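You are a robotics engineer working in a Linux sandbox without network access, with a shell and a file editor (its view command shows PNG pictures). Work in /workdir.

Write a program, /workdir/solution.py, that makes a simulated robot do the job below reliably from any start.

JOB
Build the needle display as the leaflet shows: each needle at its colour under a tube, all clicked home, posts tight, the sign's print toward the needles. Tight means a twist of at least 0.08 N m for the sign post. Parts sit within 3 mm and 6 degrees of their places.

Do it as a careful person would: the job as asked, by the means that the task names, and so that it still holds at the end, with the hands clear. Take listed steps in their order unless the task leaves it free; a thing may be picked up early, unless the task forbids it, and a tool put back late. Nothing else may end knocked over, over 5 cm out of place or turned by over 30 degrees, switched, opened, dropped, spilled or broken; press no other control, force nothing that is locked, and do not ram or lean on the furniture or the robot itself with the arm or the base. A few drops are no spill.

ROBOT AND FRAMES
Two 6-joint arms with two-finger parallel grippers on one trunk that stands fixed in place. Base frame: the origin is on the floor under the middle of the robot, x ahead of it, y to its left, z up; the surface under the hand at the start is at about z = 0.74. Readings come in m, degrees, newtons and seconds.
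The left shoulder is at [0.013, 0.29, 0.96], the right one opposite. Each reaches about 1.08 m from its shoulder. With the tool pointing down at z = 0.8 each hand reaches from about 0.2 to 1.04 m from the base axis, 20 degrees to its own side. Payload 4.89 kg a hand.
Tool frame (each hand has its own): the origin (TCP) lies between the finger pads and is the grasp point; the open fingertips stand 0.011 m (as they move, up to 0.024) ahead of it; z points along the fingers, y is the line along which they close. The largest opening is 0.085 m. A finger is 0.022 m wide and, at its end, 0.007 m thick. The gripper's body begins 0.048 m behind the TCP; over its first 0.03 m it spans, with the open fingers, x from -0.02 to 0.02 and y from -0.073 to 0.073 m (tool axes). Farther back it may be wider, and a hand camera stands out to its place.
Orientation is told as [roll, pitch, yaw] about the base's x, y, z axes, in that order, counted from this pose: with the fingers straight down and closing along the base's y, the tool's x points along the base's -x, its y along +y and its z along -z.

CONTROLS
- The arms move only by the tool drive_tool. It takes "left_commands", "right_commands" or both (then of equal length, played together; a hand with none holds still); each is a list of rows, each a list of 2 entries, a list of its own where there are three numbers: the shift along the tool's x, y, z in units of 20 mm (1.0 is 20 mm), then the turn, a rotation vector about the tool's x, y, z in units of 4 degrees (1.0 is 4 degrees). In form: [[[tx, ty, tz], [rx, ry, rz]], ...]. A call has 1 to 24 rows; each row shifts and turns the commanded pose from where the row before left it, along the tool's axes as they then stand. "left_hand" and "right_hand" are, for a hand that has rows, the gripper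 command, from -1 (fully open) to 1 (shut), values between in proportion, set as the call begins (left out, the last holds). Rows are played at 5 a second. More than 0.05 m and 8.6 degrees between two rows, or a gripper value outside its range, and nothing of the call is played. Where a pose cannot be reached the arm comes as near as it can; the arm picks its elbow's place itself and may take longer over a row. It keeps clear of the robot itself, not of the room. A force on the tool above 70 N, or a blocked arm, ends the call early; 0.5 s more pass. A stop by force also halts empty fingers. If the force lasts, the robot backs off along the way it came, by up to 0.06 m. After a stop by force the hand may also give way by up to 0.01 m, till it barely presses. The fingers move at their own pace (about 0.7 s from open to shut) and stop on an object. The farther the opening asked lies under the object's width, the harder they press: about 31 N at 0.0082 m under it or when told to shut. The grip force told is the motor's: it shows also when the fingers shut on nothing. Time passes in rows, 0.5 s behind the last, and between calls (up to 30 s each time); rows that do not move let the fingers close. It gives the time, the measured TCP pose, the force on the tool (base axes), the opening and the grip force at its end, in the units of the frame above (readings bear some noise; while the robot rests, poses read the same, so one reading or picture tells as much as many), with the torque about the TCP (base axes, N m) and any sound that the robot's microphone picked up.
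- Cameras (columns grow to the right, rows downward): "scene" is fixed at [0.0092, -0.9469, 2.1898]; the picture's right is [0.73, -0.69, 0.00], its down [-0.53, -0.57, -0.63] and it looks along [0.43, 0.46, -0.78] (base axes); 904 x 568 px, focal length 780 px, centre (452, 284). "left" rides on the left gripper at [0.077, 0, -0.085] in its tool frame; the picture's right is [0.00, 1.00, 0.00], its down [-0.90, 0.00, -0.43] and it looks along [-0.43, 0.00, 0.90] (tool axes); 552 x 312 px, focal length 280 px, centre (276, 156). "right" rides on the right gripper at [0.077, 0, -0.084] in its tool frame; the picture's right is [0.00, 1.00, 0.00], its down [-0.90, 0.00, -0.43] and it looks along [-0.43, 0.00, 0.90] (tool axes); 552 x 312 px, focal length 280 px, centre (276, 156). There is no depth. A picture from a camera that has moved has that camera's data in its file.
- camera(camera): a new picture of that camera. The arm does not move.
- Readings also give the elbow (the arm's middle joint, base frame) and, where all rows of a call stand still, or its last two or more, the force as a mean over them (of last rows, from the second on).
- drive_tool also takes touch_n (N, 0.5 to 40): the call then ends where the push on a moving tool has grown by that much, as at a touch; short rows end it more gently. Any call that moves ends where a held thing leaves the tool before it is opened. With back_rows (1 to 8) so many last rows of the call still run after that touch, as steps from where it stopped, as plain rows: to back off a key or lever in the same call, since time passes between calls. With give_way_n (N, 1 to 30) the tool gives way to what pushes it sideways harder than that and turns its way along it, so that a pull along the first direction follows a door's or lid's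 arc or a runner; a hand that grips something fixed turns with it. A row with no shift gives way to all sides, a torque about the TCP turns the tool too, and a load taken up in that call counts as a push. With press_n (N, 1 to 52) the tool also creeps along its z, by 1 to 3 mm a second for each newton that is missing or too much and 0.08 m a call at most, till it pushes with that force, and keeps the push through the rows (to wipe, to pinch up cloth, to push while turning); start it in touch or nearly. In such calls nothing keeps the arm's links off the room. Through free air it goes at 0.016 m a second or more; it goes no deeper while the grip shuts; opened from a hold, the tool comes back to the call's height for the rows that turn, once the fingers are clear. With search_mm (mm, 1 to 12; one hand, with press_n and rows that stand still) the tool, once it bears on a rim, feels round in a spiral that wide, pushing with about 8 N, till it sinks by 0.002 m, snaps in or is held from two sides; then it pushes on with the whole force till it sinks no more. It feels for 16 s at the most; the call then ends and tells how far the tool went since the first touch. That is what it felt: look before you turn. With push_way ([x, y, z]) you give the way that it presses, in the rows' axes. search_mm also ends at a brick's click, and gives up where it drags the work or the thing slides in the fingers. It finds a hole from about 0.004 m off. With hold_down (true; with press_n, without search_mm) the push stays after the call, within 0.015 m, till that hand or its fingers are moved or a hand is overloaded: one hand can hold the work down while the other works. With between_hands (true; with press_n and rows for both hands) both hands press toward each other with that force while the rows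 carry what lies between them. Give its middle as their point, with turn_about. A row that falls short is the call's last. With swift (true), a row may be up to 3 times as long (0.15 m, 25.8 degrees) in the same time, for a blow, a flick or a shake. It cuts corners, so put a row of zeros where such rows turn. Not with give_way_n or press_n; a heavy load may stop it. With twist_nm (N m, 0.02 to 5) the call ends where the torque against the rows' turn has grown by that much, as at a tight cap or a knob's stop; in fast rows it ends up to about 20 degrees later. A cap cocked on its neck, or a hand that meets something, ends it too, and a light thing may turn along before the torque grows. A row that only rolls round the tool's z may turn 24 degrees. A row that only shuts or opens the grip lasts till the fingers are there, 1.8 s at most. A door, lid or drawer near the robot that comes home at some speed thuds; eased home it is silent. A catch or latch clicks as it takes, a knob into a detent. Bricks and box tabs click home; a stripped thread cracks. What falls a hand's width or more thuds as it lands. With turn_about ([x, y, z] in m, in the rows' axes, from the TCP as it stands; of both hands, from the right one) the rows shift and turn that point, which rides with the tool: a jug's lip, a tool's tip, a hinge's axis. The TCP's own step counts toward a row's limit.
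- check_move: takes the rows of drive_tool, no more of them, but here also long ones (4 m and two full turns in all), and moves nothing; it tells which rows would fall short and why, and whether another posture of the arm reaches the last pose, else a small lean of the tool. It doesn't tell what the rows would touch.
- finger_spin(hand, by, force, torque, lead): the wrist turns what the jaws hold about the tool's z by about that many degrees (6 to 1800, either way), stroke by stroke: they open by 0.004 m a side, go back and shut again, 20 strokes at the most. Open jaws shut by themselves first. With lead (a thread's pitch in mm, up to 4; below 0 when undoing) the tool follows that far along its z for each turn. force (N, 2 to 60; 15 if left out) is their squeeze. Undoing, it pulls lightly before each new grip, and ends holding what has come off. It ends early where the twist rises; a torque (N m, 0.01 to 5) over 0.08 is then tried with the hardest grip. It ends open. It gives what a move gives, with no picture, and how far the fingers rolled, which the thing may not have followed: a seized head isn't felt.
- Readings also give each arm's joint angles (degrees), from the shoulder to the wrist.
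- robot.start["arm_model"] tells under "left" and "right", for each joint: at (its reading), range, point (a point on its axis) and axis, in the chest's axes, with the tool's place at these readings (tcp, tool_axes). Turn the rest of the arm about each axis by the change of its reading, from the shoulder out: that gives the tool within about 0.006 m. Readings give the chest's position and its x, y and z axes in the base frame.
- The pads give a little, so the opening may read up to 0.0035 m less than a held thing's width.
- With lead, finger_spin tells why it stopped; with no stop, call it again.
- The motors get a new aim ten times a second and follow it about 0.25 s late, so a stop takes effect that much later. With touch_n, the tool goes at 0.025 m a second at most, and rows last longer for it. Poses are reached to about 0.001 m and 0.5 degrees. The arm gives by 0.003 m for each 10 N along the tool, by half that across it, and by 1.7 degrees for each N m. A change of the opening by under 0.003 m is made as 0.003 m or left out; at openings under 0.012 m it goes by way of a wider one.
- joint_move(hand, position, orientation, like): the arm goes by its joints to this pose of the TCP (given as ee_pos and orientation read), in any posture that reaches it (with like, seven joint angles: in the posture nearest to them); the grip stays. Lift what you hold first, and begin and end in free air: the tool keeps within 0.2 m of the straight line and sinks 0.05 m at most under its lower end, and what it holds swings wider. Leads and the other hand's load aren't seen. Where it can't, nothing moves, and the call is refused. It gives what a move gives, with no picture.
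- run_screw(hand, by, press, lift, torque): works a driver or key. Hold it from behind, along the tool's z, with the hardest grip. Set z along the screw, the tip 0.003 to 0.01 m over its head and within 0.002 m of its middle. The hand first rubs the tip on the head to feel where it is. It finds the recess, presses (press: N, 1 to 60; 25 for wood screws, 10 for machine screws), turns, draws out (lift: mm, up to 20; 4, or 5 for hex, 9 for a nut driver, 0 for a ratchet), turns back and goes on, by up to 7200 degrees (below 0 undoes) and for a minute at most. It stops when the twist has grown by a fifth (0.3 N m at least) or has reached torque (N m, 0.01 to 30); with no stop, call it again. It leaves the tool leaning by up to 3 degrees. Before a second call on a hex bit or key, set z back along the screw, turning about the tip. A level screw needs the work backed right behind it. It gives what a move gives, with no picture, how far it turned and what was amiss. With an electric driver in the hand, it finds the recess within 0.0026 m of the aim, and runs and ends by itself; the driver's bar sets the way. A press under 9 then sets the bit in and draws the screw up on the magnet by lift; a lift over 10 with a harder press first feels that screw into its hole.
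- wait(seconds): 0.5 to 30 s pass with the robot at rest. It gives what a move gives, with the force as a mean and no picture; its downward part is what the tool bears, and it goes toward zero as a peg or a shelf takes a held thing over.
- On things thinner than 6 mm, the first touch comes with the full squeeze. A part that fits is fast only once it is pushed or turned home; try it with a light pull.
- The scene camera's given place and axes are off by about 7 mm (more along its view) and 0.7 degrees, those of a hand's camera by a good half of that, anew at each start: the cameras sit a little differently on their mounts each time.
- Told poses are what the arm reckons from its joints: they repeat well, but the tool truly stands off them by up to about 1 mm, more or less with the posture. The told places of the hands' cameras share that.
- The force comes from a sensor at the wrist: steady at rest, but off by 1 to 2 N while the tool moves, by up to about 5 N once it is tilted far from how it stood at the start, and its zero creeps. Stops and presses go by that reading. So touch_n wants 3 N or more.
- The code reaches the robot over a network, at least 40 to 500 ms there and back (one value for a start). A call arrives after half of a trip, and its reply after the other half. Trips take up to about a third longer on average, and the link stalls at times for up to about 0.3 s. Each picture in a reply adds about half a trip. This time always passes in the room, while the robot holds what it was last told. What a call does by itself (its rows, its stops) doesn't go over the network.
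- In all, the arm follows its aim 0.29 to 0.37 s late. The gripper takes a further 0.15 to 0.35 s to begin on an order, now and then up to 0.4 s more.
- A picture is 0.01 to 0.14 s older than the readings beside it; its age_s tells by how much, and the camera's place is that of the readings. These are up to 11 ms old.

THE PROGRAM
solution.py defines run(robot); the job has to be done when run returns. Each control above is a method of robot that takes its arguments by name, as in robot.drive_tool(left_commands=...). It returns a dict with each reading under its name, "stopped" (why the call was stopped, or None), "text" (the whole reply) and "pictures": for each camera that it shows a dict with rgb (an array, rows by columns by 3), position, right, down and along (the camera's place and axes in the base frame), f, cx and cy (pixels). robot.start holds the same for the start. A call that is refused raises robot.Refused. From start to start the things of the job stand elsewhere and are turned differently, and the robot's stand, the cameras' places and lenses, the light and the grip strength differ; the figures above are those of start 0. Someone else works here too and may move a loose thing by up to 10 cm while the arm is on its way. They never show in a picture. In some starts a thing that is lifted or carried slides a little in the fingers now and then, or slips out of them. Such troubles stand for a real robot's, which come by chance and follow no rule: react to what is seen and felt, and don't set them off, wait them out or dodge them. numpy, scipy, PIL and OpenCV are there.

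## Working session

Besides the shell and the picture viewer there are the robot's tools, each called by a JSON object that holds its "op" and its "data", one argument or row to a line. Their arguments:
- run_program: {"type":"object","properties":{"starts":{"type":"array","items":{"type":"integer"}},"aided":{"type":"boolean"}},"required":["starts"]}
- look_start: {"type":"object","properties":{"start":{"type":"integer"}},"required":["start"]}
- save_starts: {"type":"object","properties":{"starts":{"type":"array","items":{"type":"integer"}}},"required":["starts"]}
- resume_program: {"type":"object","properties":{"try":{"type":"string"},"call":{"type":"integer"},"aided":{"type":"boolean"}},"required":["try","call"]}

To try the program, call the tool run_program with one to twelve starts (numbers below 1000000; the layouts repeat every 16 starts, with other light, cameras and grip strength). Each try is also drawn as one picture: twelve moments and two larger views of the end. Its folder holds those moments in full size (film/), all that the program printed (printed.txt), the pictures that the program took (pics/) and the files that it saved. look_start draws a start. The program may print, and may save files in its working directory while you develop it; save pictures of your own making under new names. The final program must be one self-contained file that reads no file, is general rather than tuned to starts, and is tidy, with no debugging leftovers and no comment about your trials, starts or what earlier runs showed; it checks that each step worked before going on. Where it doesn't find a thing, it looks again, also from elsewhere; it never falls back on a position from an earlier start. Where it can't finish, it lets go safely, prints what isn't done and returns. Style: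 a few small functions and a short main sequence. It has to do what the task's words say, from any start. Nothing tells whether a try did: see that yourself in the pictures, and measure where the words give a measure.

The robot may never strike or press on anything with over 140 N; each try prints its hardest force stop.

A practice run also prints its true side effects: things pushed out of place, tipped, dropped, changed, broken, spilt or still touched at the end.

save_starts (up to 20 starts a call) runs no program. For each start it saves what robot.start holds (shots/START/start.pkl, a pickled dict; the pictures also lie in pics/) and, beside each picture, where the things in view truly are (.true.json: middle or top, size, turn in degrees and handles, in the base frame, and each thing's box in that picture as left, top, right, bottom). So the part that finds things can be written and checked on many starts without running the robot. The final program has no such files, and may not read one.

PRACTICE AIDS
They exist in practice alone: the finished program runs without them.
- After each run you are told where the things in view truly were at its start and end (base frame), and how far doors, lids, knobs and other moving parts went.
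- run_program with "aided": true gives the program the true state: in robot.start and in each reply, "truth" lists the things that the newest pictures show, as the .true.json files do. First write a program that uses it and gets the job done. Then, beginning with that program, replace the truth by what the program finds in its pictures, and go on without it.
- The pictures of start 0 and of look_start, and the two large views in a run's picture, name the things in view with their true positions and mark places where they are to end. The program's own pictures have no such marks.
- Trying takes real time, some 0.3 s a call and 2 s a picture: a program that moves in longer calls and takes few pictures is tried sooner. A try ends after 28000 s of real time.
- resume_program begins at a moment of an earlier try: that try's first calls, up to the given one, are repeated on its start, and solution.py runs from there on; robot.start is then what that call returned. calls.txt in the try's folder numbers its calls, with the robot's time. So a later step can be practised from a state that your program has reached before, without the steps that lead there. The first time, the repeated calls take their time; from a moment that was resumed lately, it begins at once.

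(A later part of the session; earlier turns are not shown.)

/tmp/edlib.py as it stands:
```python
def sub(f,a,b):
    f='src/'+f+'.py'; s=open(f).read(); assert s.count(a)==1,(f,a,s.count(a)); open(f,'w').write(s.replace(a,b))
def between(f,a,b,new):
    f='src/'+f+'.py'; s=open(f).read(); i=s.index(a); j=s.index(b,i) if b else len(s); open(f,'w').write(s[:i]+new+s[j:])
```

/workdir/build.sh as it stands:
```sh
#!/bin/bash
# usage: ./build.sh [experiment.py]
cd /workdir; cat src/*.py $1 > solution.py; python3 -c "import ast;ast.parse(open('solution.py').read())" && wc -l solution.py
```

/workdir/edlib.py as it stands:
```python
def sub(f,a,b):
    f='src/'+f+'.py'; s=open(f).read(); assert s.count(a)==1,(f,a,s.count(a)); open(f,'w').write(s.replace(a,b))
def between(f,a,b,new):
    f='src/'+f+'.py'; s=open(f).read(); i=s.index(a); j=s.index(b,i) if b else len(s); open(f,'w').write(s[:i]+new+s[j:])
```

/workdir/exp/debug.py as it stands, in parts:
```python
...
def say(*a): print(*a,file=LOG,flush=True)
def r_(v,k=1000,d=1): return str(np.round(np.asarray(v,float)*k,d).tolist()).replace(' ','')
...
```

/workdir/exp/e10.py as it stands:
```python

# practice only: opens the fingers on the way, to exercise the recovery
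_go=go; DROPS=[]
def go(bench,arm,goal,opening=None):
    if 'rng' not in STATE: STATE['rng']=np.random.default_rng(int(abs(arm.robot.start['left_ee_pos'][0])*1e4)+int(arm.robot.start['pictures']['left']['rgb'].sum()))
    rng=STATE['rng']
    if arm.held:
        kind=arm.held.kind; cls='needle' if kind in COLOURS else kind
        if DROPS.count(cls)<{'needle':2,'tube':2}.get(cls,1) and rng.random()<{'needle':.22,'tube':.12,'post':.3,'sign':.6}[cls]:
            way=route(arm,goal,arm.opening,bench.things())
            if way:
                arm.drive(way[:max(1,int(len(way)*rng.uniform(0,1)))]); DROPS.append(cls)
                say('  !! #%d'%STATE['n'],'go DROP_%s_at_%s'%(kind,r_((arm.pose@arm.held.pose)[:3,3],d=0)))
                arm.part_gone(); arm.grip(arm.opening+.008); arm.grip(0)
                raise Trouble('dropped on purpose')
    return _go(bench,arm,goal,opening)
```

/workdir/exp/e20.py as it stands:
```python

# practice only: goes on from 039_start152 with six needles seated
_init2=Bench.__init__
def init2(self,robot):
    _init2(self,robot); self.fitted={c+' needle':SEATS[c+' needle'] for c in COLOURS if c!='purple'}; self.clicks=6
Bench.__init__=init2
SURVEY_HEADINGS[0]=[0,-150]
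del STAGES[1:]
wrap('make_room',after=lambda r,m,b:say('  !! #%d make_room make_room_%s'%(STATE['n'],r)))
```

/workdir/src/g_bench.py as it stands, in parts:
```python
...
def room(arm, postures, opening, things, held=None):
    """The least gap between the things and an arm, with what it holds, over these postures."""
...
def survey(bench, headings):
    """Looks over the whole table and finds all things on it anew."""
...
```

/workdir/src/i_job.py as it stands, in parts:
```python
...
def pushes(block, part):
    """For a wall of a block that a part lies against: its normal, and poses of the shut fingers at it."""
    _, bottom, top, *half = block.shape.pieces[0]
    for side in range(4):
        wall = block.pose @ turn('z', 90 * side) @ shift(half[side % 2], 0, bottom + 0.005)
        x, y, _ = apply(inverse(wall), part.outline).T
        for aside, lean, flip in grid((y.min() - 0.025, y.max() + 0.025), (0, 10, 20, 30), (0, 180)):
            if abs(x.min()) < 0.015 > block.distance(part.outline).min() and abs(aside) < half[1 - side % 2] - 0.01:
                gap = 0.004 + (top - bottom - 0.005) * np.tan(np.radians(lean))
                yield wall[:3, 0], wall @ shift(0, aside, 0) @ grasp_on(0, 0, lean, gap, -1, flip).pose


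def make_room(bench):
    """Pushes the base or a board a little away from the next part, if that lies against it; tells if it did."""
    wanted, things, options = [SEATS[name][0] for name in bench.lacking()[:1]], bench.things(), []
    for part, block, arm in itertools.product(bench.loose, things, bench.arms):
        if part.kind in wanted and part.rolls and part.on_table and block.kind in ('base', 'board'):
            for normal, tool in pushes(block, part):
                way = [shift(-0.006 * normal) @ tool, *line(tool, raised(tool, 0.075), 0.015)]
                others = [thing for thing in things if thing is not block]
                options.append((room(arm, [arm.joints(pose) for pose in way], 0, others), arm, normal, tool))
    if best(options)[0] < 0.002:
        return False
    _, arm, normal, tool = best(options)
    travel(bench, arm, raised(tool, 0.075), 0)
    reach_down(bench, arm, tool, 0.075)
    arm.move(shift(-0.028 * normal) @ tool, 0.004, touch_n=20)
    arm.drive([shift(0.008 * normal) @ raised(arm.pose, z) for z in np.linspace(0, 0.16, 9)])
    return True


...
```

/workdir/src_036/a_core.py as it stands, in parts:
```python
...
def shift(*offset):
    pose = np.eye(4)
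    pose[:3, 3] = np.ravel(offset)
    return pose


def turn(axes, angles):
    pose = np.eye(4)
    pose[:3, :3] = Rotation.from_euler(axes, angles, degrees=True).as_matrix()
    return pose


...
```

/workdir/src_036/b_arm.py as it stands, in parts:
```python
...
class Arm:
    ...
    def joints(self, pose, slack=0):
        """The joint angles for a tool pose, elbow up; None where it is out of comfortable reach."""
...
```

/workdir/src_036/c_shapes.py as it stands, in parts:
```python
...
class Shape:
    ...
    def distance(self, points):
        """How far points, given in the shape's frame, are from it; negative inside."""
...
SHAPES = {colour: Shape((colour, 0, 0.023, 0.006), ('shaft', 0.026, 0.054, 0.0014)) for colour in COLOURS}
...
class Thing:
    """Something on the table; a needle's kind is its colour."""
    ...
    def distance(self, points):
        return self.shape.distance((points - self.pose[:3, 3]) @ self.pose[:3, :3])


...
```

```bash
cd /workdir && cut -c1-200 runs/040_start152/log.txt
```

```text
   #1 r t730 ('grip', 0.0852) off [0.0,0.0,0.0] 0.0deg F [0.0,0.8,0.7] T [-0.1,-0.02,-0.02] gap 85.1 
   #21 r t758 ('grip', 0.0852) off [0.2,0.5,-0.1] 0.1deg F [0.7,0.2,-0.2] T [-0.02,0.04,-0.03] gap 85.1 
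   #49 l t817 ('grip', 0.0852) off [0.3,0.0,-0.2] 0.0deg F [-0.4,0.6,0.5] T [-0.08,-0.1,0.01] gap 85.1 
   #70 l t850 ('grip', 0.0852) off [0.0,0.1,0.0] 0.1deg F [-0.2,0.9,0.6] T [-0.08,0.01,-0.03] gap 85.1 
#95 survey si67 tu66 tu65 tu64 tu63 tu61 tu59 tu47 po62 po58 pu58_[957,71,746] [862.8,-49.8]
#95 choose purple_needle left lay_down from [957.0,71.0,746.0] lie lean 90 w 54 merit -8.1
  close 0.35 moved [-0.1,0.5,0.0] 1.3deg err [-1,1,0] tilt 90/93 
   #104 l t939 {'touch_n': 4} off [0.5,-0.4,0.3] 0.7deg F [-0.1,0.4,1.0] T [-0.02,0.05,0.01] gap 63.3 
   #105 l t942 ('grip', 0) off [0.0,0.0,3.8] 0.4deg F [-1.2,0.8,6.1] T [-0.02,-0.09,0.0] gap 24.1 
  !! #105 pick_up the fingers did not get hold of a part
  !! #105 lay_down the fingers did not get hold of a part
  !! #105 fill the fingers did not get hold of a part
   #106 l t943 ('grip', 0.030100000000000002) off [-0.1,0.0,0.1] 0.0deg F [-0.8,0.8,0.2] T [-0.06,-0.1,-0.03] gap 30.0 
   #108 r t947 ('grip', 0.0911) off [-0.1,-0.1,0.1] 0.0deg F [0.2,0.7,-0.1] T [-0.08,0.0,-0.03] gap 85.1 
   #110 r t949 ('grip', 0.0852) off [0.0,0.0,0.0] 0.0deg F [0.0,0.9,-0.4] T [-0.11,0.0,-0.02] gap 85.1 
   #131 l t985 ('grip', 0.0852) off [0.2,0.0,0.0] 0.4deg F [-0.5,0.8,0.2] T [-0.11,-0.09,0.0] gap 85.1 
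#151 survey si72 tu68 tu65 tu65 tu63 tu62 tu58 tu53 po75 po73 pu51_[972,60,746] [863.8,-49.8]
#151 choose purple_needle left lay_down from [972.0,60.0,746.0] lie lean 135 w 12 merit -6.0
  close 0.46 moved [-1.0,-0.4,0.0] 1.1deg err [-1,1,0] tilt 90/91 
   #160 l t1055 {'touch_n': 4} off [0.7,-0.6,0.1] 0.2deg F [-3.2,0.9,1.1] T [0.0,-0.36,0.29] gap 20.7 
   #161 l t1056 ('grip', 0) off [0.0,0.1,0.0] 0.0deg F [-2.9,0.8,1.5] T [0.03,-0.33,0.27] gap 11.8 
   #169 l t1072 {'touch_n': 3} off [-0.5,-0.3,7.8] 0.6deg F [1.6,0.3,0.7] T [0.07,0.1,0.05] gap 11.8 row 14: TOUCH
   #170 l t1074 ('grip', 0.0178) off [0.0,0.0,0.0] 0.1deg F [0.7,0.1,0.2] T [0.06,0.12,0.05] gap 18.1 
#171 choose purple_needle left insert from [757.0,252.0,746.0] lie lean 45 w 12 merit 7.0
  base moved [-1.9,-1.0] yaw 0.05
  close 0.57 moved [0.4,0.0,0.0] 1.8deg err [-0,-0,0] tilt 90/91 
   #179 l t1096 {'touch_n': 4} off [0.1,0.1,0.3] 0.2deg F [-2.3,0.2,-0.3] T [-0.12,-0.27,0.1] gap 21.1 
   #180 l t1098 ('grip', 0) off [0.0,0.1,0.0] 0.0deg F [-2.7,-0.3,-0.3] T [-0.09,-0.32,0.09] gap 11.8 
  held err [-0,0,-1] tilt 0/1
   #187 l t1112 {'touch_n': 4} off [0.8,0.2,7.0] 0.2deg F [-0.8,-0.2,2.3] T [0.09,-0.02,0.05] gap 11.8 row 14: TOUCH
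   #188 l t1115 {'touch_n': 20} off [-0.4,0.4,16.6] 0.5deg F [-1.5,0.3,1.2] T [0.07,-0.18,0.07] gap 11.8 row 10: TOUCH heard: snap
  home [0.4,0.6,-0.4]
   #189 l t1116 ('grip', 0.0178) off [0.1,-1.0,0.0] 0.5deg F [-1.1,-0.2,0.7] T [0.11,-0.04,0.07] gap 18.1 
  inspected
```

```bash
cd /workdir && python3 - <<'E'
from edlib import *
sub('i_job',"if abs(x.min()) < 0.015 > block.distance(part.outline).min() and abs(aside) < half[1 - side % 2] - 0.01:","if abs(x.min()) < 0.015 and abs(aside) < half[1 - side % 2] - 0.01:")
sub('i_job',"""        if part.kind in wanted and part.rolls and part.on_table and block.kind in ('base', 'board'):
""","""        if (part.kind in wanted and part.on_table and block.kind in ('base', 'board')
                and block.distance(part.outline).min() < 0.015):
""")
E
cat exp/e20.py > exp/e21.py; cat >> exp/e21.py <<'E'
_build=build
def build(bench,setbacks):
    if 'once' in STATE: return _build(bench,setbacks)
    STATE['once']=1; _build(bench,4)
    for pick in (lambda t:t.shape is SHAPES['rack'] and t.pose[1,3]>0, lambda t:t.shape is SHAPES['post board']):
        blk=[t for t in bench.fixtures if t.kind=='board' and pick(t)][0]; say('board',r_(blk.pose[:3,3]),np.degrees(np.arctan2(blk.pose[1,0],blk.pose[0,0])))
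        h=blk.shape.pieces[0][3:]
        for sgn in (1,-1):
            bench.loose.append(Thing('tube',blk.pose@shift(0,sgn*(h[1]+.006),.006)@turn('y',90),SHAPES['pink']))
        keep=bench.loose; bench.loose=[t for t in keep if t.kind!='tube' or t.shape is SHAPES['pink']]+[Thing('studs',t.pose,t.shape) for t in keep if t.kind=='tube' and t.shape is not SHAPES['pink']]
        make_room(bench); survey(bench,[0])
        blk=[t for t in bench.fixtures if t.kind=='board' and pick(t)][0]; say('board',r_(blk.pose[:3,3]),np.degrees(np.arctan2(blk.pose[1,0],blk.pose[0,0])))
E
./build.sh "exp/debug.py exp/e21.py"
```

```text
1678 solution.py
```

{"op": "resume_program", "data": {
  "try": "039_start152",
  "call": 346,
  "aided": true
}}

```text
start 152: the program ran to its end; ended at 1385 s after 323 calls; force stops 0; side effects: none; picture: runs/041_start152/film.png
truly, at the start (base frame, m): header sign middle [0.735, -0.01, 0.757], turned 92.0 degrees; white sample needle middle [0.935, 0.283, 0.779], turned -87.0 degrees; pink sample needle middle [0.88, 0.258, 0.779], turned -87.0 degrees; yellow sample needle middle [0.937, 0.238, 0.779], turned -87.0 degrees; green sample needle middle [0.876, 0.348, 0.779], turned -87.0 degrees; blue sample needle middle [0.882, 0.213, 0.779], turned -87.0 degrees; purple sample needle middle [0.878, 0.303, 0.779], turned -87.0 degrees; orange sample needle middle [0.933, 0.328, 0.779], turned -87.0 degrees; cover tube middle [0.737, -0.248, 0.752], turned -49.0 degrees; cover tube middle [0.691, -0.328, 0.752], turned -72.0 degrees; cover tube middle [0.701, -0.447, 0.752], turned 26.0 degrees; cover tube middle [0.746, -0.521, 0.752], turned -58.0 degrees; cover tube middle [0.83, -0.302, 0.764], turned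 -42.0 degrees; cover tube middle [0.856, -0.367, 0.789], turned -87.0 degrees; cover tube middle [0.87, -0.492, 0.752], turned -105.0 degrees; sign post middle [0.947, -0.275, 0.805], turned -68.0 degrees
truly, at the end (base frame, m): header sign middle [0.735, -0.01, 0.757], turned 92.0 degrees; white sample needle middle [0.873, 0.075, 0.799], turned -101.0 degrees; pink sample needle middle [0.875, 0.033, 0.799], turned -100.0 degrees; yellow sample needle middle [0.877, -0.009, 0.799], turned -117.0 degrees; green sample needle middle [0.879, -0.051, 0.799], turned -114.0 degrees; blue sample needle middle [0.881, -0.093, 0.799], turned -50.0 degrees; purple sample needle middle [0.883, -0.135, 0.799], turned -29.0 degrees; orange sample needle middle [0.885, -0.177, 0.799], turned -110.0 degrees; cover tube middle [0.737, -0.248, 0.752], turned -49.0 degrees; cover tube middle [0.691, -0.328, 0.752], turned -72.0 degrees; cover tube middle [0.701, -0.447, 0.752], turned 26.0 degrees; cover tube middle [0.746, -0.521, 0.752], turned -58.0 degrees; cover tube middle [0.83, -0.302, 0.764], turned -42.0 degrees; cover tube middle [0.856, -0.367, 0.789], turned -87.0 degrees; cover tube middle [0.87, -0.492, 0.752], turned -105.0 degrees; sign post middle [0.947, -0.275, 0.805], turned -68.0 degrees
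cpu 110 rss 501
```

```bash
cd /workdir && cut -c1-200 runs/041_start152/log.txt | grep -v "0.0852"
```

```text
#95 survey si64 tu66 tu65 tu65 tu64 tu62 tu61 tu41 po54 po45 pu52_[957,71,746] [863.0,-49.7]
   #101 l t941 {'touch_n': 4} off [-0.2,-0.7,-1.7] 0.3deg F [-0.9,0.7,0.7] T [-0.04,-0.05,-0.03] gap 0.0 
   #102 l t943 {'touch_n': 20} off [7.6,0.7,5.3] 0.5deg F [-1.1,0.3,0.7] T [0.0,-0.07,-0.01] gap 0.0 row 7: TOUCH
  !! #103 make_room make_room_True
#185 survey si61 tu67 tu66 tu65 tu64 tu63 tu61 tu45 po50 po47 pu56_[956,72,746] [856.6,-51.2]
#185 choose purple_needle left lay_down from [956.0,72.0,746.0] lie lean 115 w 12 merit -5.6
  close 0.46 moved [0.8,-1.1,0.0] 1.1deg err [-0,-0,0] tilt 90/93 REPLAN
#190 choose purple_needle left lay_down from [957.0,71.0,746.0] lie lean 115 w 12 merit -5.6
  close 0.48 moved [-0.1,0.2,0.0] 0.0deg err [-0,0,0] tilt 90/93 
   #196 l t1142 {'touch_n': 4} off [-0.1,0.3,1.6] 0.1deg F [-1.8,0.2,1.3] T [0.0,-0.33,0.12] gap 20.7 row 13: TOUCH
   #197 l t1144 ('grip', 0) off [0.0,0.1,0.0] 0.0deg F [-1.9,0.0,1.3] T [0.06,-0.28,0.1] gap 12.9 
   #201 l t1155 {'touch_n': 3} off [0.9,0.2,8.0] 0.3deg F [0.2,0.5,1.6] T [-0.02,0.03,-0.01] gap 12.9 row 14: TOUCH
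   #202 l t1157 ('grip', 0.0189) off [-0.1,0.2,0.1] 0.8deg F [-0.5,-0.1,1.5] T [0.05,0.02,0.02] gap 18.5 
#203 choose purple_needle left insert from [754.0,380.0,746.0] lie lean 45 w 12 merit 6.9
  base moved [-1.3,-1.2] yaw 2.60
  close 0.58 moved [0.5,-2.7,0.0] 0.9deg err [-0,-0,0] tilt 90/91 
   #212 l t1180 {'touch_n': 4} off [-0.1,-0.2,-0.9] 0.5deg F [-1.0,-0.8,-0.7] T [-0.02,-0.08,-0.1] gap 21.5 
   #213 l t1182 ('grip', 0) off [0.0,0.0,0.0] 0.5deg F [-1.1,-0.7,-1.7] T [-0.02,0.0,-0.1] gap 11.8 
  held err [0,-1,-1] tilt 0/1
   #221 l t1197 {'touch_n': 4} off [0.7,-0.1,6.1] 0.4deg F [-0.2,0.2,2.8] T [0.09,0.03,0.04] gap 11.8 row 14: TOUCH
   #222 l t1200 {'touch_n': 20} off [-0.1,0.7,16.6] 0.9deg F [0.6,-0.3,4.0] T [0.06,-0.02,0.03] gap 11.8 row 13: TOUCH heard: snap
  home [0.6,0.6,-1.3]
   #223 l t1201 ('grip', 0.0178) off [-0.1,0.0,-1.0] 1.1deg F [-1.0,0.0,1.5] T [0.1,0.05,0.05] gap 18.1 
  inspected
board [906.1,280.5,740.0] 92.24519037680083
   #237 l t1233 {'touch_n': 4} off [0.2,0.3,1.0] 0.4deg F [-0.1,0.6,0.8] T [-0.08,-0.05,0.01] gap 0.0 
   #238 l t1235 {'touch_n': 20} off [-0.6,0.0,-0.3] 0.3deg F [-1.1,0.1,0.8] T [-0.06,-0.1,0.0] gap 0.0 
  !! #239 make_room make_room_True
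#281 survey si71 tu67 tu65 tu63 tu63 tu61 tu58 tu55 po77 po73 [857.0,-51.1]
board [920.9,277.3,740.0] 85.14148266536013
board [960.9,-301.9,740.0] 111.89457127025486
  !! #281 make_room make_room_False
#323 survey si73 tu67 tu65 tu65 tu63 tu62 tu59 tu54 po77 po73 [856.6,-51.4]
board [961.0,-302.0,740.0] 112.04826324594326
```

```bash
cd /workdir && python3 - <<'E'
from edlib import *
sub('i_job',"""                others = [thing for thing in things if thing is not block]
                options.append((room(arm, [arm.joints(pose) for pose in way], 0, others), arm, normal, tool))
""","""                gap = room(arm, list(map(arm.joints, way)), 0, [thing for thing in things if thing is not block])
                options.append((gap - 0.003 * (1 + tool[2, 2]), arm, normal, tool))     # an upright hand is best
""")
sub('i_job',"tool, 0.004, touch_n=20)","tool, 0.004, touch_n=26)")
E
awk 'length > 120 {print FILENAME": "FNR": "length}' src/*.py
echo "wrap('make_room',after=lambda r,m,b:say('  !! #%d make_room make_room_%s'%(STATE['n'],r)))" >> exp/debug.py
./build.sh "exp/debug.py exp/e10.py"
```

```text
1674 solution.py
```

{"op": "run_program", "data": {
  "starts": [178,179,180,184,186,189],
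  "aided": true
}}

```text
start 178: the program ran to its end; ended at 2867 s after 1147 calls; force stops 0; side effects: none; picture: runs/042_start178/film.png
truly, at the start (base frame, m): header sign middle [0.708, 0.022, 0.757], turned -78.0 degrees; white sample needle middle [0.903, 0.401, 0.779], turned -70.0 degrees; pink sample needle middle [0.859, 0.36, 0.779], turned -70.0 degrees; yellow sample needle middle [0.919, 0.358, 0.779], turned -70.0 degrees; green sample needle middle [0.827, 0.445, 0.779], turned -70.0 degrees; blue sample needle middle [0.874, 0.318, 0.779], turned -70.0 degrees; purple sample needle middle [0.843, 0.402, 0.779], turned -70.0 degrees; orange sample needle middle [0.888, 0.443, 0.779], turned -70.0 degrees; cover tube middle [0.724, -0.164, 0.752], turned 103.0 degrees; cover tube middle [0.721, -0.2, 0.752], turned -61.0 degrees; cover tube middle [0.782, -0.288, 0.789], turned -90.0 degrees; cover tube middle [0.708, -0.319, 0.752], turned -34.0 degrees; cover tube middle [0.836, -0.16, 0.762], turned -14.0 degrees; cover tube middle [0.904, -0.242, 0.761], turned 158.0 degrees; cover tube middle [0.887, -0.289, 0.752], turned 0.0 degrees; sign post middle [0.95, -0.22, 0.805], turned -90.0 degrees
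truly, at the end (base frame, m): header sign middle [0.927, 0.049, 0.876], turned -90.0 degrees; white sample needle middle [0.886, 0.176, 0.799], turned -100.0 degrees; pink sample needle middle [0.886, 0.134, 0.799], turned -86.0 degrees; yellow sample needle middle [0.885, 0.092, 0.799], turned -118.0 degrees; green sample needle middle [0.885, 0.05, 0.799], turned -99.0 degrees; blue sample needle middle [0.885, 0.008, 0.799], turned -115.0 degrees; purple sample needle middle [0.885, -0.034, 0.799], turned -158.0 degrees; orange sample needle middle [0.885, -0.076, 0.799], turned -101.0 degrees; cover tube middle [0.885, -0.034, 0.802], turned 150.0 degrees; cover tube middle [0.885, 0.008, 0.802], turned 90.0 degrees; cover tube middle [0.886, 0.176, 0.802], turned -60.0 degrees; cover tube middle [0.886, 0.134, 0.802], turned 77.0 degrees; cover tube middle [0.885, 0.092, 0.802], turned -150.0 degrees; cover tube middle [0.885, 0.05, 0.802], turned -120.0 degrees; cover tube middle [0.885, -0.076, 0.802], turned 89.0 degrees; sign post middle [0.926, -0.109, 0.815], turned 33.0 degrees
Setback: dropped on purpose.
Setback: dropped on purpose.
Setback: the fingers met something on their way down.
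Setback: dropped on purpose.
Setback: dropped on purpose.
Setback: dropped on purpose.
cpu 280 rss 479

start 179: the program ran to its end; ended at 2895 s after 1384 calls; force stops 0; side effects: none; picture: runs/042_start179/film.png
truly, at the start (base frame, m): header sign middle [0.707, -0.057, 0.757], turned -110.0 degrees; white sample needle middle [0.86, 0.27, 0.779], turned -89.0 degrees; pink sample needle middle [0.805, 0.247, 0.779], turned -89.0 degrees; yellow sample needle middle [0.861, 0.225, 0.779], turned -89.0 degrees; green sample needle middle [0.803, 0.337, 0.779], turned -89.0 degrees; blue sample needle middle [0.806, 0.202, 0.779], turned -89.0 degrees; purple sample needle middle [0.804, 0.292, 0.779], turned -89.0 degrees; orange sample needle middle [0.859, 0.315, 0.779], turned -89.0 degrees; cover tube middle [0.63, -0.262, 0.752], turned 112.0 degrees; cover tube middle [0.643, -0.327, 0.752], turned 147.0 degrees; cover tube middle [0.658, -0.391, 0.761], turned 109.0 degrees; cover tube middle [0.717, -0.545, 0.752], turned -136.0 degrees; cover tube middle [0.733, -0.33, 0.764], turned -18.0 degrees; cover tube middle [0.829, -0.406, 0.752], turned 137.0 degrees; cover tube middle [0.763, -0.479, 0.752], turned -86.0 degrees; sign post middle [1.041, -0.214, 0.805], turned -107.0 degrees
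truly, at the end (base frame, m): header sign middle [0.707, -0.057, 0.757], turned -110.0 degrees; white sample needle middle [0.836, 0.076, 0.799], turned 92.0 degrees; pink sample needle middle [0.836, 0.034, 0.799], turned -112.0 degrees; yellow sample needle middle [0.836, -0.008, 0.799], turned -110.0 degrees; green sample needle middle [0.836, -0.05, 0.799], turned -124.0 degrees; blue sample needle middle [0.836, -0.092, 0.799], turned -141.0 degrees; purple sample needle middle [0.836, -0.134, 0.799], turned -149.0 degrees; orange sample needle middle [0.837, -0.176, 0.799], turned -119.0 degrees; cover tube middle [0.684, -0.183, 0.752], turned 160.0 degrees; cover tube middle [0.836, 0.076, 0.802], turned -89.0 degrees; cover tube middle [0.836, -0.008, 0.802], turned -151.0 degrees; cover tube middle [0.836, 0.034, 0.802], turned 151.0 degrees; cover tube middle [0.836, -0.092, 0.802], turned 180.0 degrees; cover tube middle [0.836, -0.134, 0.802], turned 99.0 degrees; cover tube middle [0.836, -0.05, 0.802], turned 28.0 degrees; sign post middle [1.041, -0.214, 0.805], turned -107.0 degrees
Setback: a part slipped out of the fingers.
Setback: dropped on purpose.
Setback: the fingers did not get hold of a part.
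Setback: dropped on purpose.
Setback: a part slipped out of the fingers.
Setback: dropped on purpose.
Setback: a part is not where it was.
Setback: a part is not where it was.
Setback: a part is not where it was.
Setback: a part is not where it was.
Setback: a part is not where it was.
Setback: a part is not where it was.
Setback: a part is not where it was.
Not done: orange tube, left post, right post, sign, left post tight, right post tight
cpu 457 rss 703

start 180: the program ran to its end; ended at 3426 s after 1417 calls; force stops 0; side effects: none; picture: runs/042_start180/film.png
truly, at the start (base frame, m): header sign middle [0.67, -0.058, 0.757], turned -103.0 degrees; white sample needle middle [0.807, 0.288, 0.779], turned -55.0 degrees; pink sample needle middle [0.774, 0.238, 0.779], turned -55.0 degrees; yellow sample needle middle [0.833, 0.251, 0.779], turned -55.0 degrees; green sample needle middle [0.723, 0.312, 0.779], turned -55.0 degrees; blue sample needle middle [0.8, 0.201, 0.779], turned -55.0 degrees; purple sample needle middle [0.748, 0.275, 0.779], turned -55.0 degrees; orange sample needle middle [0.782, 0.325, 0.779], turned -55.0 degrees; cover tube middle [0.779, -0.283, 0.752], turned 112.0 degrees; cover tube middle [0.757, -0.385, 0.764], turned -18.0 degrees; cover tube middle [0.726, -0.432, 0.789], turned -96.0 degrees; cover tube middle [0.7, -0.523, 0.752], turned -33.0 degrees; cover tube middle [0.833, -0.346, 0.752], turned 3.0 degrees; cover tube middle [0.828, -0.442, 0.752], turned -16.0 degrees; cover tube middle [0.871, -0.425, 0.752], turned 25.0 degrees; sign post middle [0.924, -0.282, 0.805], turned -73.0 degrees
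truly, at the end (base frame, m): header sign middle [0.67, -0.058, 0.757], turned -103.0 degrees; white sample needle middle [0.835, 0.076, 0.799], turned -73.0 degrees; pink sample needle middle [0.835, 0.034, 0.799], turned -73.0 degrees; yellow sample needle middle [0.835, -0.008, 0.799], turned -38.0 degrees; green sample needle middle [0.835, -0.05, 0.799], turned -149.0 degrees; blue sample needle middle [0.835, -0.092, 0.799], turned -59.0 degrees; purple sample needle middle [0.835, -0.134, 0.799], turned -53.0 degrees; orange sample needle middle [0.835, -0.176, 0.799], turned -68.0 degrees; cover tube middle [0.835, 0.076, 0.802], turned -166.0 degrees; cover tube middle [0.835, -0.008, 0.802], turned -179.0 degrees; cover tube middle [0.835, -0.092, 0.802], turned 29.0 degrees; cover tube middle [0.835, 0.034, 0.802], turned -121.0 degrees; cover tube middle [0.835, -0.134, 0.802], turned -162.0 degrees; cover tube middle [0.835, -0.176, 0.802], turned -149.0 degrees; cover tube middle [0.835, -0.05, 0.802], turned -30.0 degrees; sign post middle [0.876, 0.108, 0.815], turned -43.0 degrees
Setback: dropped on purpose.
Setback: dropped on purpose.
Setback: dropped on purpose.
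Setback: a part is not where it was.
Setback: dropped on purpose.
Setback: dropped on purpose.
Setback: no part for the right post is to be seen, or to be got at.
Setback: no part for the right post is to be seen, or to be got at.
Setback: no part for the right post is to be seen, or to be got at.
Setback: no part for the right post is to be seen, or to be got at.
Setback: no part for the right post is to be seen, or to be got at.
Setback: no part for the right post is to be seen, or to be got at.
Not done: right post, sign, right post tight
cpu 465 rss 678

start 184: the program ran to its end; ended at 3247 s after 1469 calls; force stops 0; side effects: none; picture: runs/042_start184/film.png
truly, at the start (base frame, m): header sign middle [0.735, -0.01, 0.757], turned 92.0 degrees; white sample needle middle [0.935, 0.283, 0.779], turned -87.0 degrees; pink sample needle middle [0.88, 0.258, 0.779], turned -87.0 degrees; yellow sample needle middle [0.937, 0.238, 0.779], turned -87.0 degrees; green sample needle middle [0.876, 0.348, 0.779], turned -87.0 degrees; blue sample needle middle [0.882, 0.213, 0.779], turned -87.0 degrees; purple sample needle middle [0.878, 0.303, 0.779], turned -87.0 degrees; orange sample needle middle [0.933, 0.328, 0.779], turned -87.0 degrees; cover tube middle [0.737, -0.248, 0.752], turned -49.0 degrees; cover tube middle [0.691, -0.328, 0.752], turned -72.0 degrees; cover tube middle [0.701, -0.447, 0.752], turned 26.0 degrees; cover tube middle [0.746, -0.521, 0.752], turned -58.0 degrees; cover tube middle [0.83, -0.302, 0.764], turned -42.0 degrees; cover tube middle [0.856, -0.367, 0.789], turned -87.0 degrees; cover tube middle [0.87, -0.492, 0.752], turned -105.0 degrees; sign post middle [0.947, -0.275, 0.805], turned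 -68.0 degrees
truly, at the end (base frame, m): header sign middle [0.735, -0.01, 0.757], turned 92.0 degrees; white sample needle middle [0.885, 0.076, 0.799], turned -101.0 degrees; pink sample needle middle [0.885, 0.034, 0.799], turned -103.0 degrees; yellow sample needle middle [0.885, -0.008, 0.799], turned -121.0 degrees; green sample needle middle [0.885, -0.05, 0.799], turned -102.0 degrees; blue sample needle middle [0.885, -0.092, 0.799], turned -117.0 degrees; purple sample needle middle [0.885, -0.134, 0.799], turned -13.0 degrees; orange sample needle middle [0.885, -0.176, 0.799], turned -115.0 degrees; cover tube middle [0.936, -0.007, 0.776], turned 18.0 degrees; cover tube middle [0.885, 0.076, 0.802], turned -134.0 degrees; cover tube middle [0.885, -0.008, 0.802], turned -106.0 degrees; cover tube middle [0.885, 0.034, 0.802], turned -100.0 degrees; cover tube middle [0.885, -0.092, 0.802], turned -89.0 degrees; cover tube middle [0.885, -0.134, 0.802], turned 150.0 degrees; cover tube middle [0.885, -0.05, 0.802], turned 152.0 degrees; sign post middle [0.947, -0.275, 0.805], turned -68.0 degrees
Setback: dropped on purpose.
Setback: dropped on purpose.
Setback: the white tube did not go into its seat.
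Setback: dropped on purpose.
Setback: the fingers met something on their way down.
Setback: a part is not where it was.
Setback: no part for the orange tube is to be seen, or to be got at.
Setback: no part for the orange tube is to be seen, or to be got at.
Setback: no part for the orange tube is to be seen, or to be got at.
Setback: no part for the orange tube is to be seen, or to be got at.
Setback: no part for the orange tube is to be seen, or to be got at.
Setback: no part for the orange tube is to be seen, or to be got at.
Setback: no part for the orange tube is to be seen, or to be got at.
Not done: orange tube, left post, right post, sign, left post tight, right post tight
cpu 426 rss 697

start 186: the program ran to its end; ended at 2991 s after 1157 calls; force stops 0; side effects: none; picture: runs/042_start186/film.png
truly, at the start (base frame, m): header sign middle [0.703, -0.005, 0.757], turned -90.0 degrees; white sample needle middle [0.851, 0.227, 0.779], turned -87.0 degrees; pink sample needle middle [0.796, 0.202, 0.779], turned -87.0 degrees; yellow sample needle middle [0.853, 0.182, 0.779], turned -87.0 degrees; green sample needle middle [0.792, 0.292, 0.779], turned -87.0 degrees; blue sample needle middle [0.798, 0.157, 0.779], turned -87.0 degrees; purple sample needle middle [0.794, 0.247, 0.779], turned -87.0 degrees; orange sample needle middle [0.849, 0.272, 0.779], turned -87.0 degrees; cover tube middle [0.658, -0.31, 0.752], turned 31.0 degrees; cover tube middle [0.68, -0.375, 0.752], turned 177.0 degrees; cover tube middle [0.675, -0.471, 0.752], turned 159.0 degrees; cover tube middle [0.733, -0.553, 0.752], turned 177.0 degrees; cover tube middle [0.793, -0.335, 0.764], turned -83.0 degrees; cover tube middle [0.788, -0.415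, 0.789], turned -90.0 degrees; cover tube middle [0.804, -0.488, 0.764], turned 121.0 degrees; sign post middle [0.931, -0.365, 0.805], turned -112.0 degrees
truly, at the end (base frame, m): header sign middle [0.878, -0.1, 0.876], turned -90.0 degrees; white sample needle middle [0.836, 0.026, 0.799], turned -101.0 degrees; pink sample needle middle [0.836, -0.016, 0.799], turned 149.0 degrees; yellow sample needle middle [0.836, -0.058, 0.799], turned 174.0 degrees; green sample needle middle [0.836, -0.1, 0.799], turned -87.0 degrees; blue sample needle middle [0.836, -0.142, 0.799], turned -135.0 degrees; purple sample needle middle [0.836, -0.184, 0.799], turned -117.0 degrees; orange sample needle middle [0.836, -0.226, 0.799], turned -109.0 degrees; cover tube middle [0.836, -0.1, 0.802], turned -166.0 degrees; cover tube middle [0.836, -0.184, 0.802], turned 151.0 degrees; cover tube middle [0.836, -0.016, 0.802], turned -19.0 degrees; cover tube middle [0.836, -0.058, 0.802], turned -103.0 degrees; cover tube middle [0.836, -0.142, 0.802], turned -150.0 degrees; cover tube middle [0.836, 0.026, 0.802], turned -60.0 degrees; cover tube middle [0.836, -0.226, 0.802], turned -119.0 degrees; sign post middle [0.877, 0.058, 0.815], turned -78.0 degrees
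Setback: a part slipped out of the fingers.
Setback: dropped on purpose.
Setback: dropped on purpose.
Setback: dropped on purpose.
Setback: dropped on purpose.
Setback: a part slipped out of the fingers.
Setback: dropped on purpose.
cpu 313 rss 439

start 189: the program ran to its end; ended at 2074 s after 910 calls; force stops 0; side effects: none; picture: runs/042_start189/film.png
truly, at the start (base frame, m): header sign middle [0.665, 0.033, 0.757], turned -76.0 degrees; white sample needle middle [0.867, 0.371, 0.779], turned -85.0 degrees; pink sample needle middle [0.813, 0.344, 0.779], turned -85.0 degrees; yellow sample needle middle [0.871, 0.326, 0.779], turned -85.0 degrees; green sample needle middle [0.805, 0.434, 0.779], turned -85.0 degrees; blue sample needle middle [0.817, 0.299, 0.779], turned -85.0 degrees; purple sample needle middle [0.809, 0.389, 0.779], turned -85.0 degrees; orange sample needle middle [0.863, 0.416, 0.779], turned -85.0 degrees; cover tube middle [0.627, -0.214, 0.752], turned 125.0 degrees; cover tube middle [0.619, -0.274, 0.752], turned 71.0 degrees; cover tube middle [0.677, -0.298, 0.752], turned -97.0 degrees; cover tube middle [0.711, -0.464, 0.752], turned 140.0 degrees; cover tube middle [0.832, -0.331, 0.789], turned -91.0 degrees; cover tube middle [0.831, -0.376, 0.789], turned -91.0 degrees; cover tube middle [0.83, -0.448, 0.764], turned 82.0 degrees; sign post middle [0.924, -0.303, 0.805], turned -60.0 degrees
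truly, at the end (base frame, m): header sign middle [0.876, 0.0, 0.876], turned -91.0 degrees; white sample needle middle [0.835, 0.126, 0.799], turned -94.0 degrees; pink sample needle middle [0.835, 0.084, 0.799], turned -87.0 degrees; yellow sample needle middle [0.834, 0.042, 0.799], turned -125.0 degrees; green sample needle middle [0.834, 0.0, 0.799], turned -126.0 degrees; blue sample needle middle [0.833, -0.042, 0.799], turned -104.0 degrees; purple sample needle middle [0.833, -0.084, 0.799], turned -104.0 degrees; orange sample needle middle [0.832, -0.126, 0.799], turned -103.0 degrees; cover tube middle [0.834, 0.042, 0.802], turned -105.0 degrees; cover tube middle [0.834, 0.0, 0.802], turned -94.0 degrees; cover tube middle [0.833, -0.042, 0.802], turned -113.0 degrees; cover tube middle [0.833, -0.084, 0.802], turned 119.0 degrees; cover tube middle [0.835, 0.126, 0.802], turned -2.0 degrees; cover tube middle [0.835, 0.084, 0.802], turned -32.0 degrees; cover tube middle [0.832, -0.126, 0.802], turned -122.0 degrees; sign post middle [0.878, 0.158, 0.815], turned -31.0 degrees
Setback: dropped on purpose.
Setback: dropped on purpose.
Setback: the fingers did not get hold of a part.
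Setback: dropped on purpose.
cpu 221 rss 479
```

```bash
cd /workdir; for s in 179 180 184; do python3 brief.py runs/042_start$s | tail -n 34 | cut -c1-210; echo; done
```

```text
#720 yeT R_52 m5.7 c.68[1,-1,1] h[1,-1,2] t12.7 S?-5.4 P* H[-1.6,-0.6,0.1] 
#746 grT R_52 m5.7 c.66[1,0,0] h[1,1,1] t12.4 S-7.0* H[-1.3,-0.3,-0.6] 
#768 blT L_45 m4.3 c.64[1,-0,0] 
!! #782 go DROP_tube_at_[759.0,-191.0,869.0] 
!! #784 travel dropped on purpose 
#831 survey si69 tu70 tu70 tu49 po74 po68 [814.7,-50.5] 
#835 blT R~w75:90 m4.6 c.73[3,-1,0] t7.3 
#856 blT R_45 m6.9 c.63[1,-0,0] h[0,0,-0] t12.1 S?-6.7 P* H[-1.6,0.1,-1.9] 
#879 puT R~w75:90 m4.5 c.65[2,-1,0] t8.2 
#899 puT R_52 m6.6 c.65[2,-1,0] h[1,-0,0] t12.4 S-7.3* H[-1.2,-0.7,-0.9] 
#922 orT R~w75:90 m3.4 
!! #927 look_closely a part is not where it was 
#971 survey si70 tu48 po74 po67 [814.8,-50.2] 
#975 orT R~w75:90 m3.7 
!! #982 look_closely a part is not where it was 
#1066 survey si66 tu55 po62 po60 [815.0,-50.4] 
#1071 orT R~w75:90 m3.4 
!! #1078 look_closely a part is not where it was 
#1122 survey si70 tu41 po70 po69 [814.9,-50.3] 
!! #1122 make_room make_room_False 
#1126 orT R~w75:90 m3.4 
!! #1133 look_closely a part is not where it was 
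#1217 survey si62 tu48 po62 po55 [814.9,-50.0] 
!! #1217 make_room make_room_False 
#1222 orT R~w75:90 m3.4 
!! #1229 look_closely a part is not where it was 
#1273 survey si70 tu48 po75 po68 [814.8,-50.1] 
!! #1273 make_room make_room_False 
#1277 orT R~w75:90 m3.7 
!! #1284 look_closely a part is not where it was 
#1368 survey si64 tu47 po62 po55 [812.8,-50.4] 
!! #1368 make_room make_room_False 
#1373 orT R~w75:90 m3.4 
!! #1380 look_closely a part is not where it was

#647 piT R_52 m6.2 c.57[-1,0,0] h[-0,0,0] t6.8 P* H[0.3,0.2,-0.4] 
#669 yeT R~w75:90 m4.4 c.45[1,-1,0] t8.4 
#685 yeT R_52 m6.8 c.61[-1,-1,0] h[-1,0,-0] t11.1 S?-5.5 P* H[1.2,0.9,-1.4] 
#705 grT R~w22:90 m4.3 c.49[-1,-1,0] t7.8 
#721 grT R_52 m6.2 c.59[-1,0,0] h[-0,-1,1] t7.4 P* H[0.7,0.2,-0.0] 
#742 blT R~w22:90 m3.6 c.55[-0,0,0] t7.6 
#758 blT R_52 m6.8 c.59[-1,-1,0] h[-1,-0,2] t7.8 P* H[0.5,0.2,0.5] 
#779 puT R~w22:65 m3.5 c.53[-1,-0,0] t7.7 
#795 puT R_38 m6.6 c.60[-1,-0,0] h[-0,-0,1] t7.0 P* H[0.8,0.1,-0.5] 
#819 orT R~w75:90 m4.5 c.58[-1,-1,0] t8.5 
#833 orT R_52 m6.8 c.58[-0,-0,0] h[-0,-0,1] t6.9 P* H[0.5,-0.2,-0.5] 
#861 leP R|25 m7.3 c.56[-1,-0,-0] h[-0,-1,0] t12.8 t6.3 H[0.4,0.2,0.1] stroke lean 0 rows 25 T. T. T. T. T. T. T. T14 T3 
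#934 riP R|15 m7.6 c.61 
!! #949 go DROP_post_at_[935.0,-326.0,801.0] 
!! #951 travel dropped on purpose 
#995 survey si68 po54_[1062,-223,748] [811.6,-51.1] 
#1003 riP R~w16:115 m-5.6 c.33RE 
!! #1010 choose no part for the right post is to be seen, or to be got at 
#1095 survey si62 po57_[1061,-223,748] [811.3,-51.4] 
#1104 riP R~w16:115 m-6.0 c.32RE 
!! #1111 choose no part for the right post is to be seen, or to be got at 
#1155 survey si68 po52_[1063,-224,748] [811.3,-51.3] 
!! #1155 make_room make_room_False 
!! #1163 choose no part for the right post is to be seen, or to be got at 
#1249 survey si62 po56_[1062,-225,748] [811.2,-50.7] 
!! #1249 make_room make_room_False 
#1258 riP R~w16:115 m-5.6 c.32RE 
!! #1265 choose no part for the right post is to be seen, or to be got at 
#1310 survey si65 po57_[1075,-230,748] [811.3,-50.9] 
!! #1310 make_room make_room_False 
!! #1318 choose no part for the right post is to be seen, or to be got at 
#1404 survey si65 po57_[1063,-224,748] [811.4,-51.1] 
!! #1404 make_room make_room_False 
!! #1413 choose no part for the right post is to be seen, or to be got at

#665 blT R_52 m6.4 c.55[1,-1,0] h[0,0,0] t10.4 S?-5.1 P* H[0.8,2.4,-1.8] 
#687 puT L~w22:65 m-4.4 c.57[1,0,0] t2.5 
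!! #696 pick_up the fingers met something on their way down 
#742 survey si65 tu55 po77 po69 [862.8,-51.1] 
#746 puT L~w22:90 m-6.9 c.50[0,-1,0] t2.4 t7.9 
#763 puT L~w22:90 m4.5 c.57[1,1,0] t7.6 
#783 puT L~w22:90 m4.5 c.50[1,-0,0] t8.3 
#802 puT L~w22:90 m4.6 c.56[0,0,0] t7.9 
#821 puT L~w22:90 m4.6 c.51[0,0,0] t8.1 
#840 puT L~w22:90 m4.6 c.57[1,1,0] t7.3 
#859 puT L~w22:90 m4.6 c.58[0,-0,0] t7.4 
#877 puT L~w22:90 m4.6 
!! #881 look_closely a part is not where it was 
#966 survey si57 tu57 tu56 po54 po48 [863.3,-51.1] 
#971 puT L~w22:90 m4.6 c.58[1,1,0] t8.2 
#990 puT R~w22:90 m3.2 c.49[1,-1,0] t7.5 
#1012 puT R_52 m6.2 c.54[0,-1,0] h[-0,1,0] t11.8 S-5.4 P S?-1.8 P* H[-0.9,0.9,-1.9] 
!! #1044 choose no part for the orange tube is to be seen, or to be got at 
#1088 survey si65 po77 po70 [862.9,-50.9] 
!! #1092 choose no part for the orange tube is to be seen, or to be got at 
#1178 survey si58 tu56 po56 po45 [862.5,-51.2] 
!! #1183 choose no part for the orange tube is to be seen, or to be got at 
#1229 survey si76 tu49 po72 po71 [862.0,-51.1] 
!! #1229 make_room make_room_False 
!! #1233 choose no part for the orange tube is to be seen, or to be got at 
#1319 survey si56 tu55 po44 po43 [862.5,-50.9] 
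!! #1319 make_room make_room_False 
!! #1324 choose no part for the orange tube is to be seen, or to be got at 
#1370 survey si65 po76 po69 [862.8,-51.0] 
!! #1370 make_room make_room_False 
!! #1374 choose no part for the orange tube is to be seen, or to be got at 
#1460 survey si58 tu56 po58 po46 [862.5,-51.0] 
!! #1460 make_room make_room_False 
!! #1465 choose no part for the orange tube is to be seen, or to be got at
```

```bash
cd /workdir && python3 - <<'E'
import cv2,glob,numpy as np
I=[cv2.imread(sorted(glob.glob('runs/042_start%d/film/11_*'%s))[0]) for s in (179,180,184)]
print(I[0].shape); cv2.imwrite('view/x.png',np.hstack(I))
E
cat t36.py
```

```text
(400, 640, 3)
from off import *
G=globals(); load_src(G)
import sys
d,lo,hi=sys.argv[1],int(sys.argv[2]),int(sys.argv[3])
S=pickle.load(open('runs/'+d+'/shots.pkl','rb')); ims=[]
for e in S:
    if lo<=e['n']<=hi:
        v=shot_view(G,e); ims.append(draw(G,v,[t for t in v.things if t.kind in sys.argv[4:]],1)); cv2.putText(ims[-1],str(e['n']),(5,20),0,.6,(0,255,255),2)
sheet('view/x.png',ims,3); print(len(ims))
```

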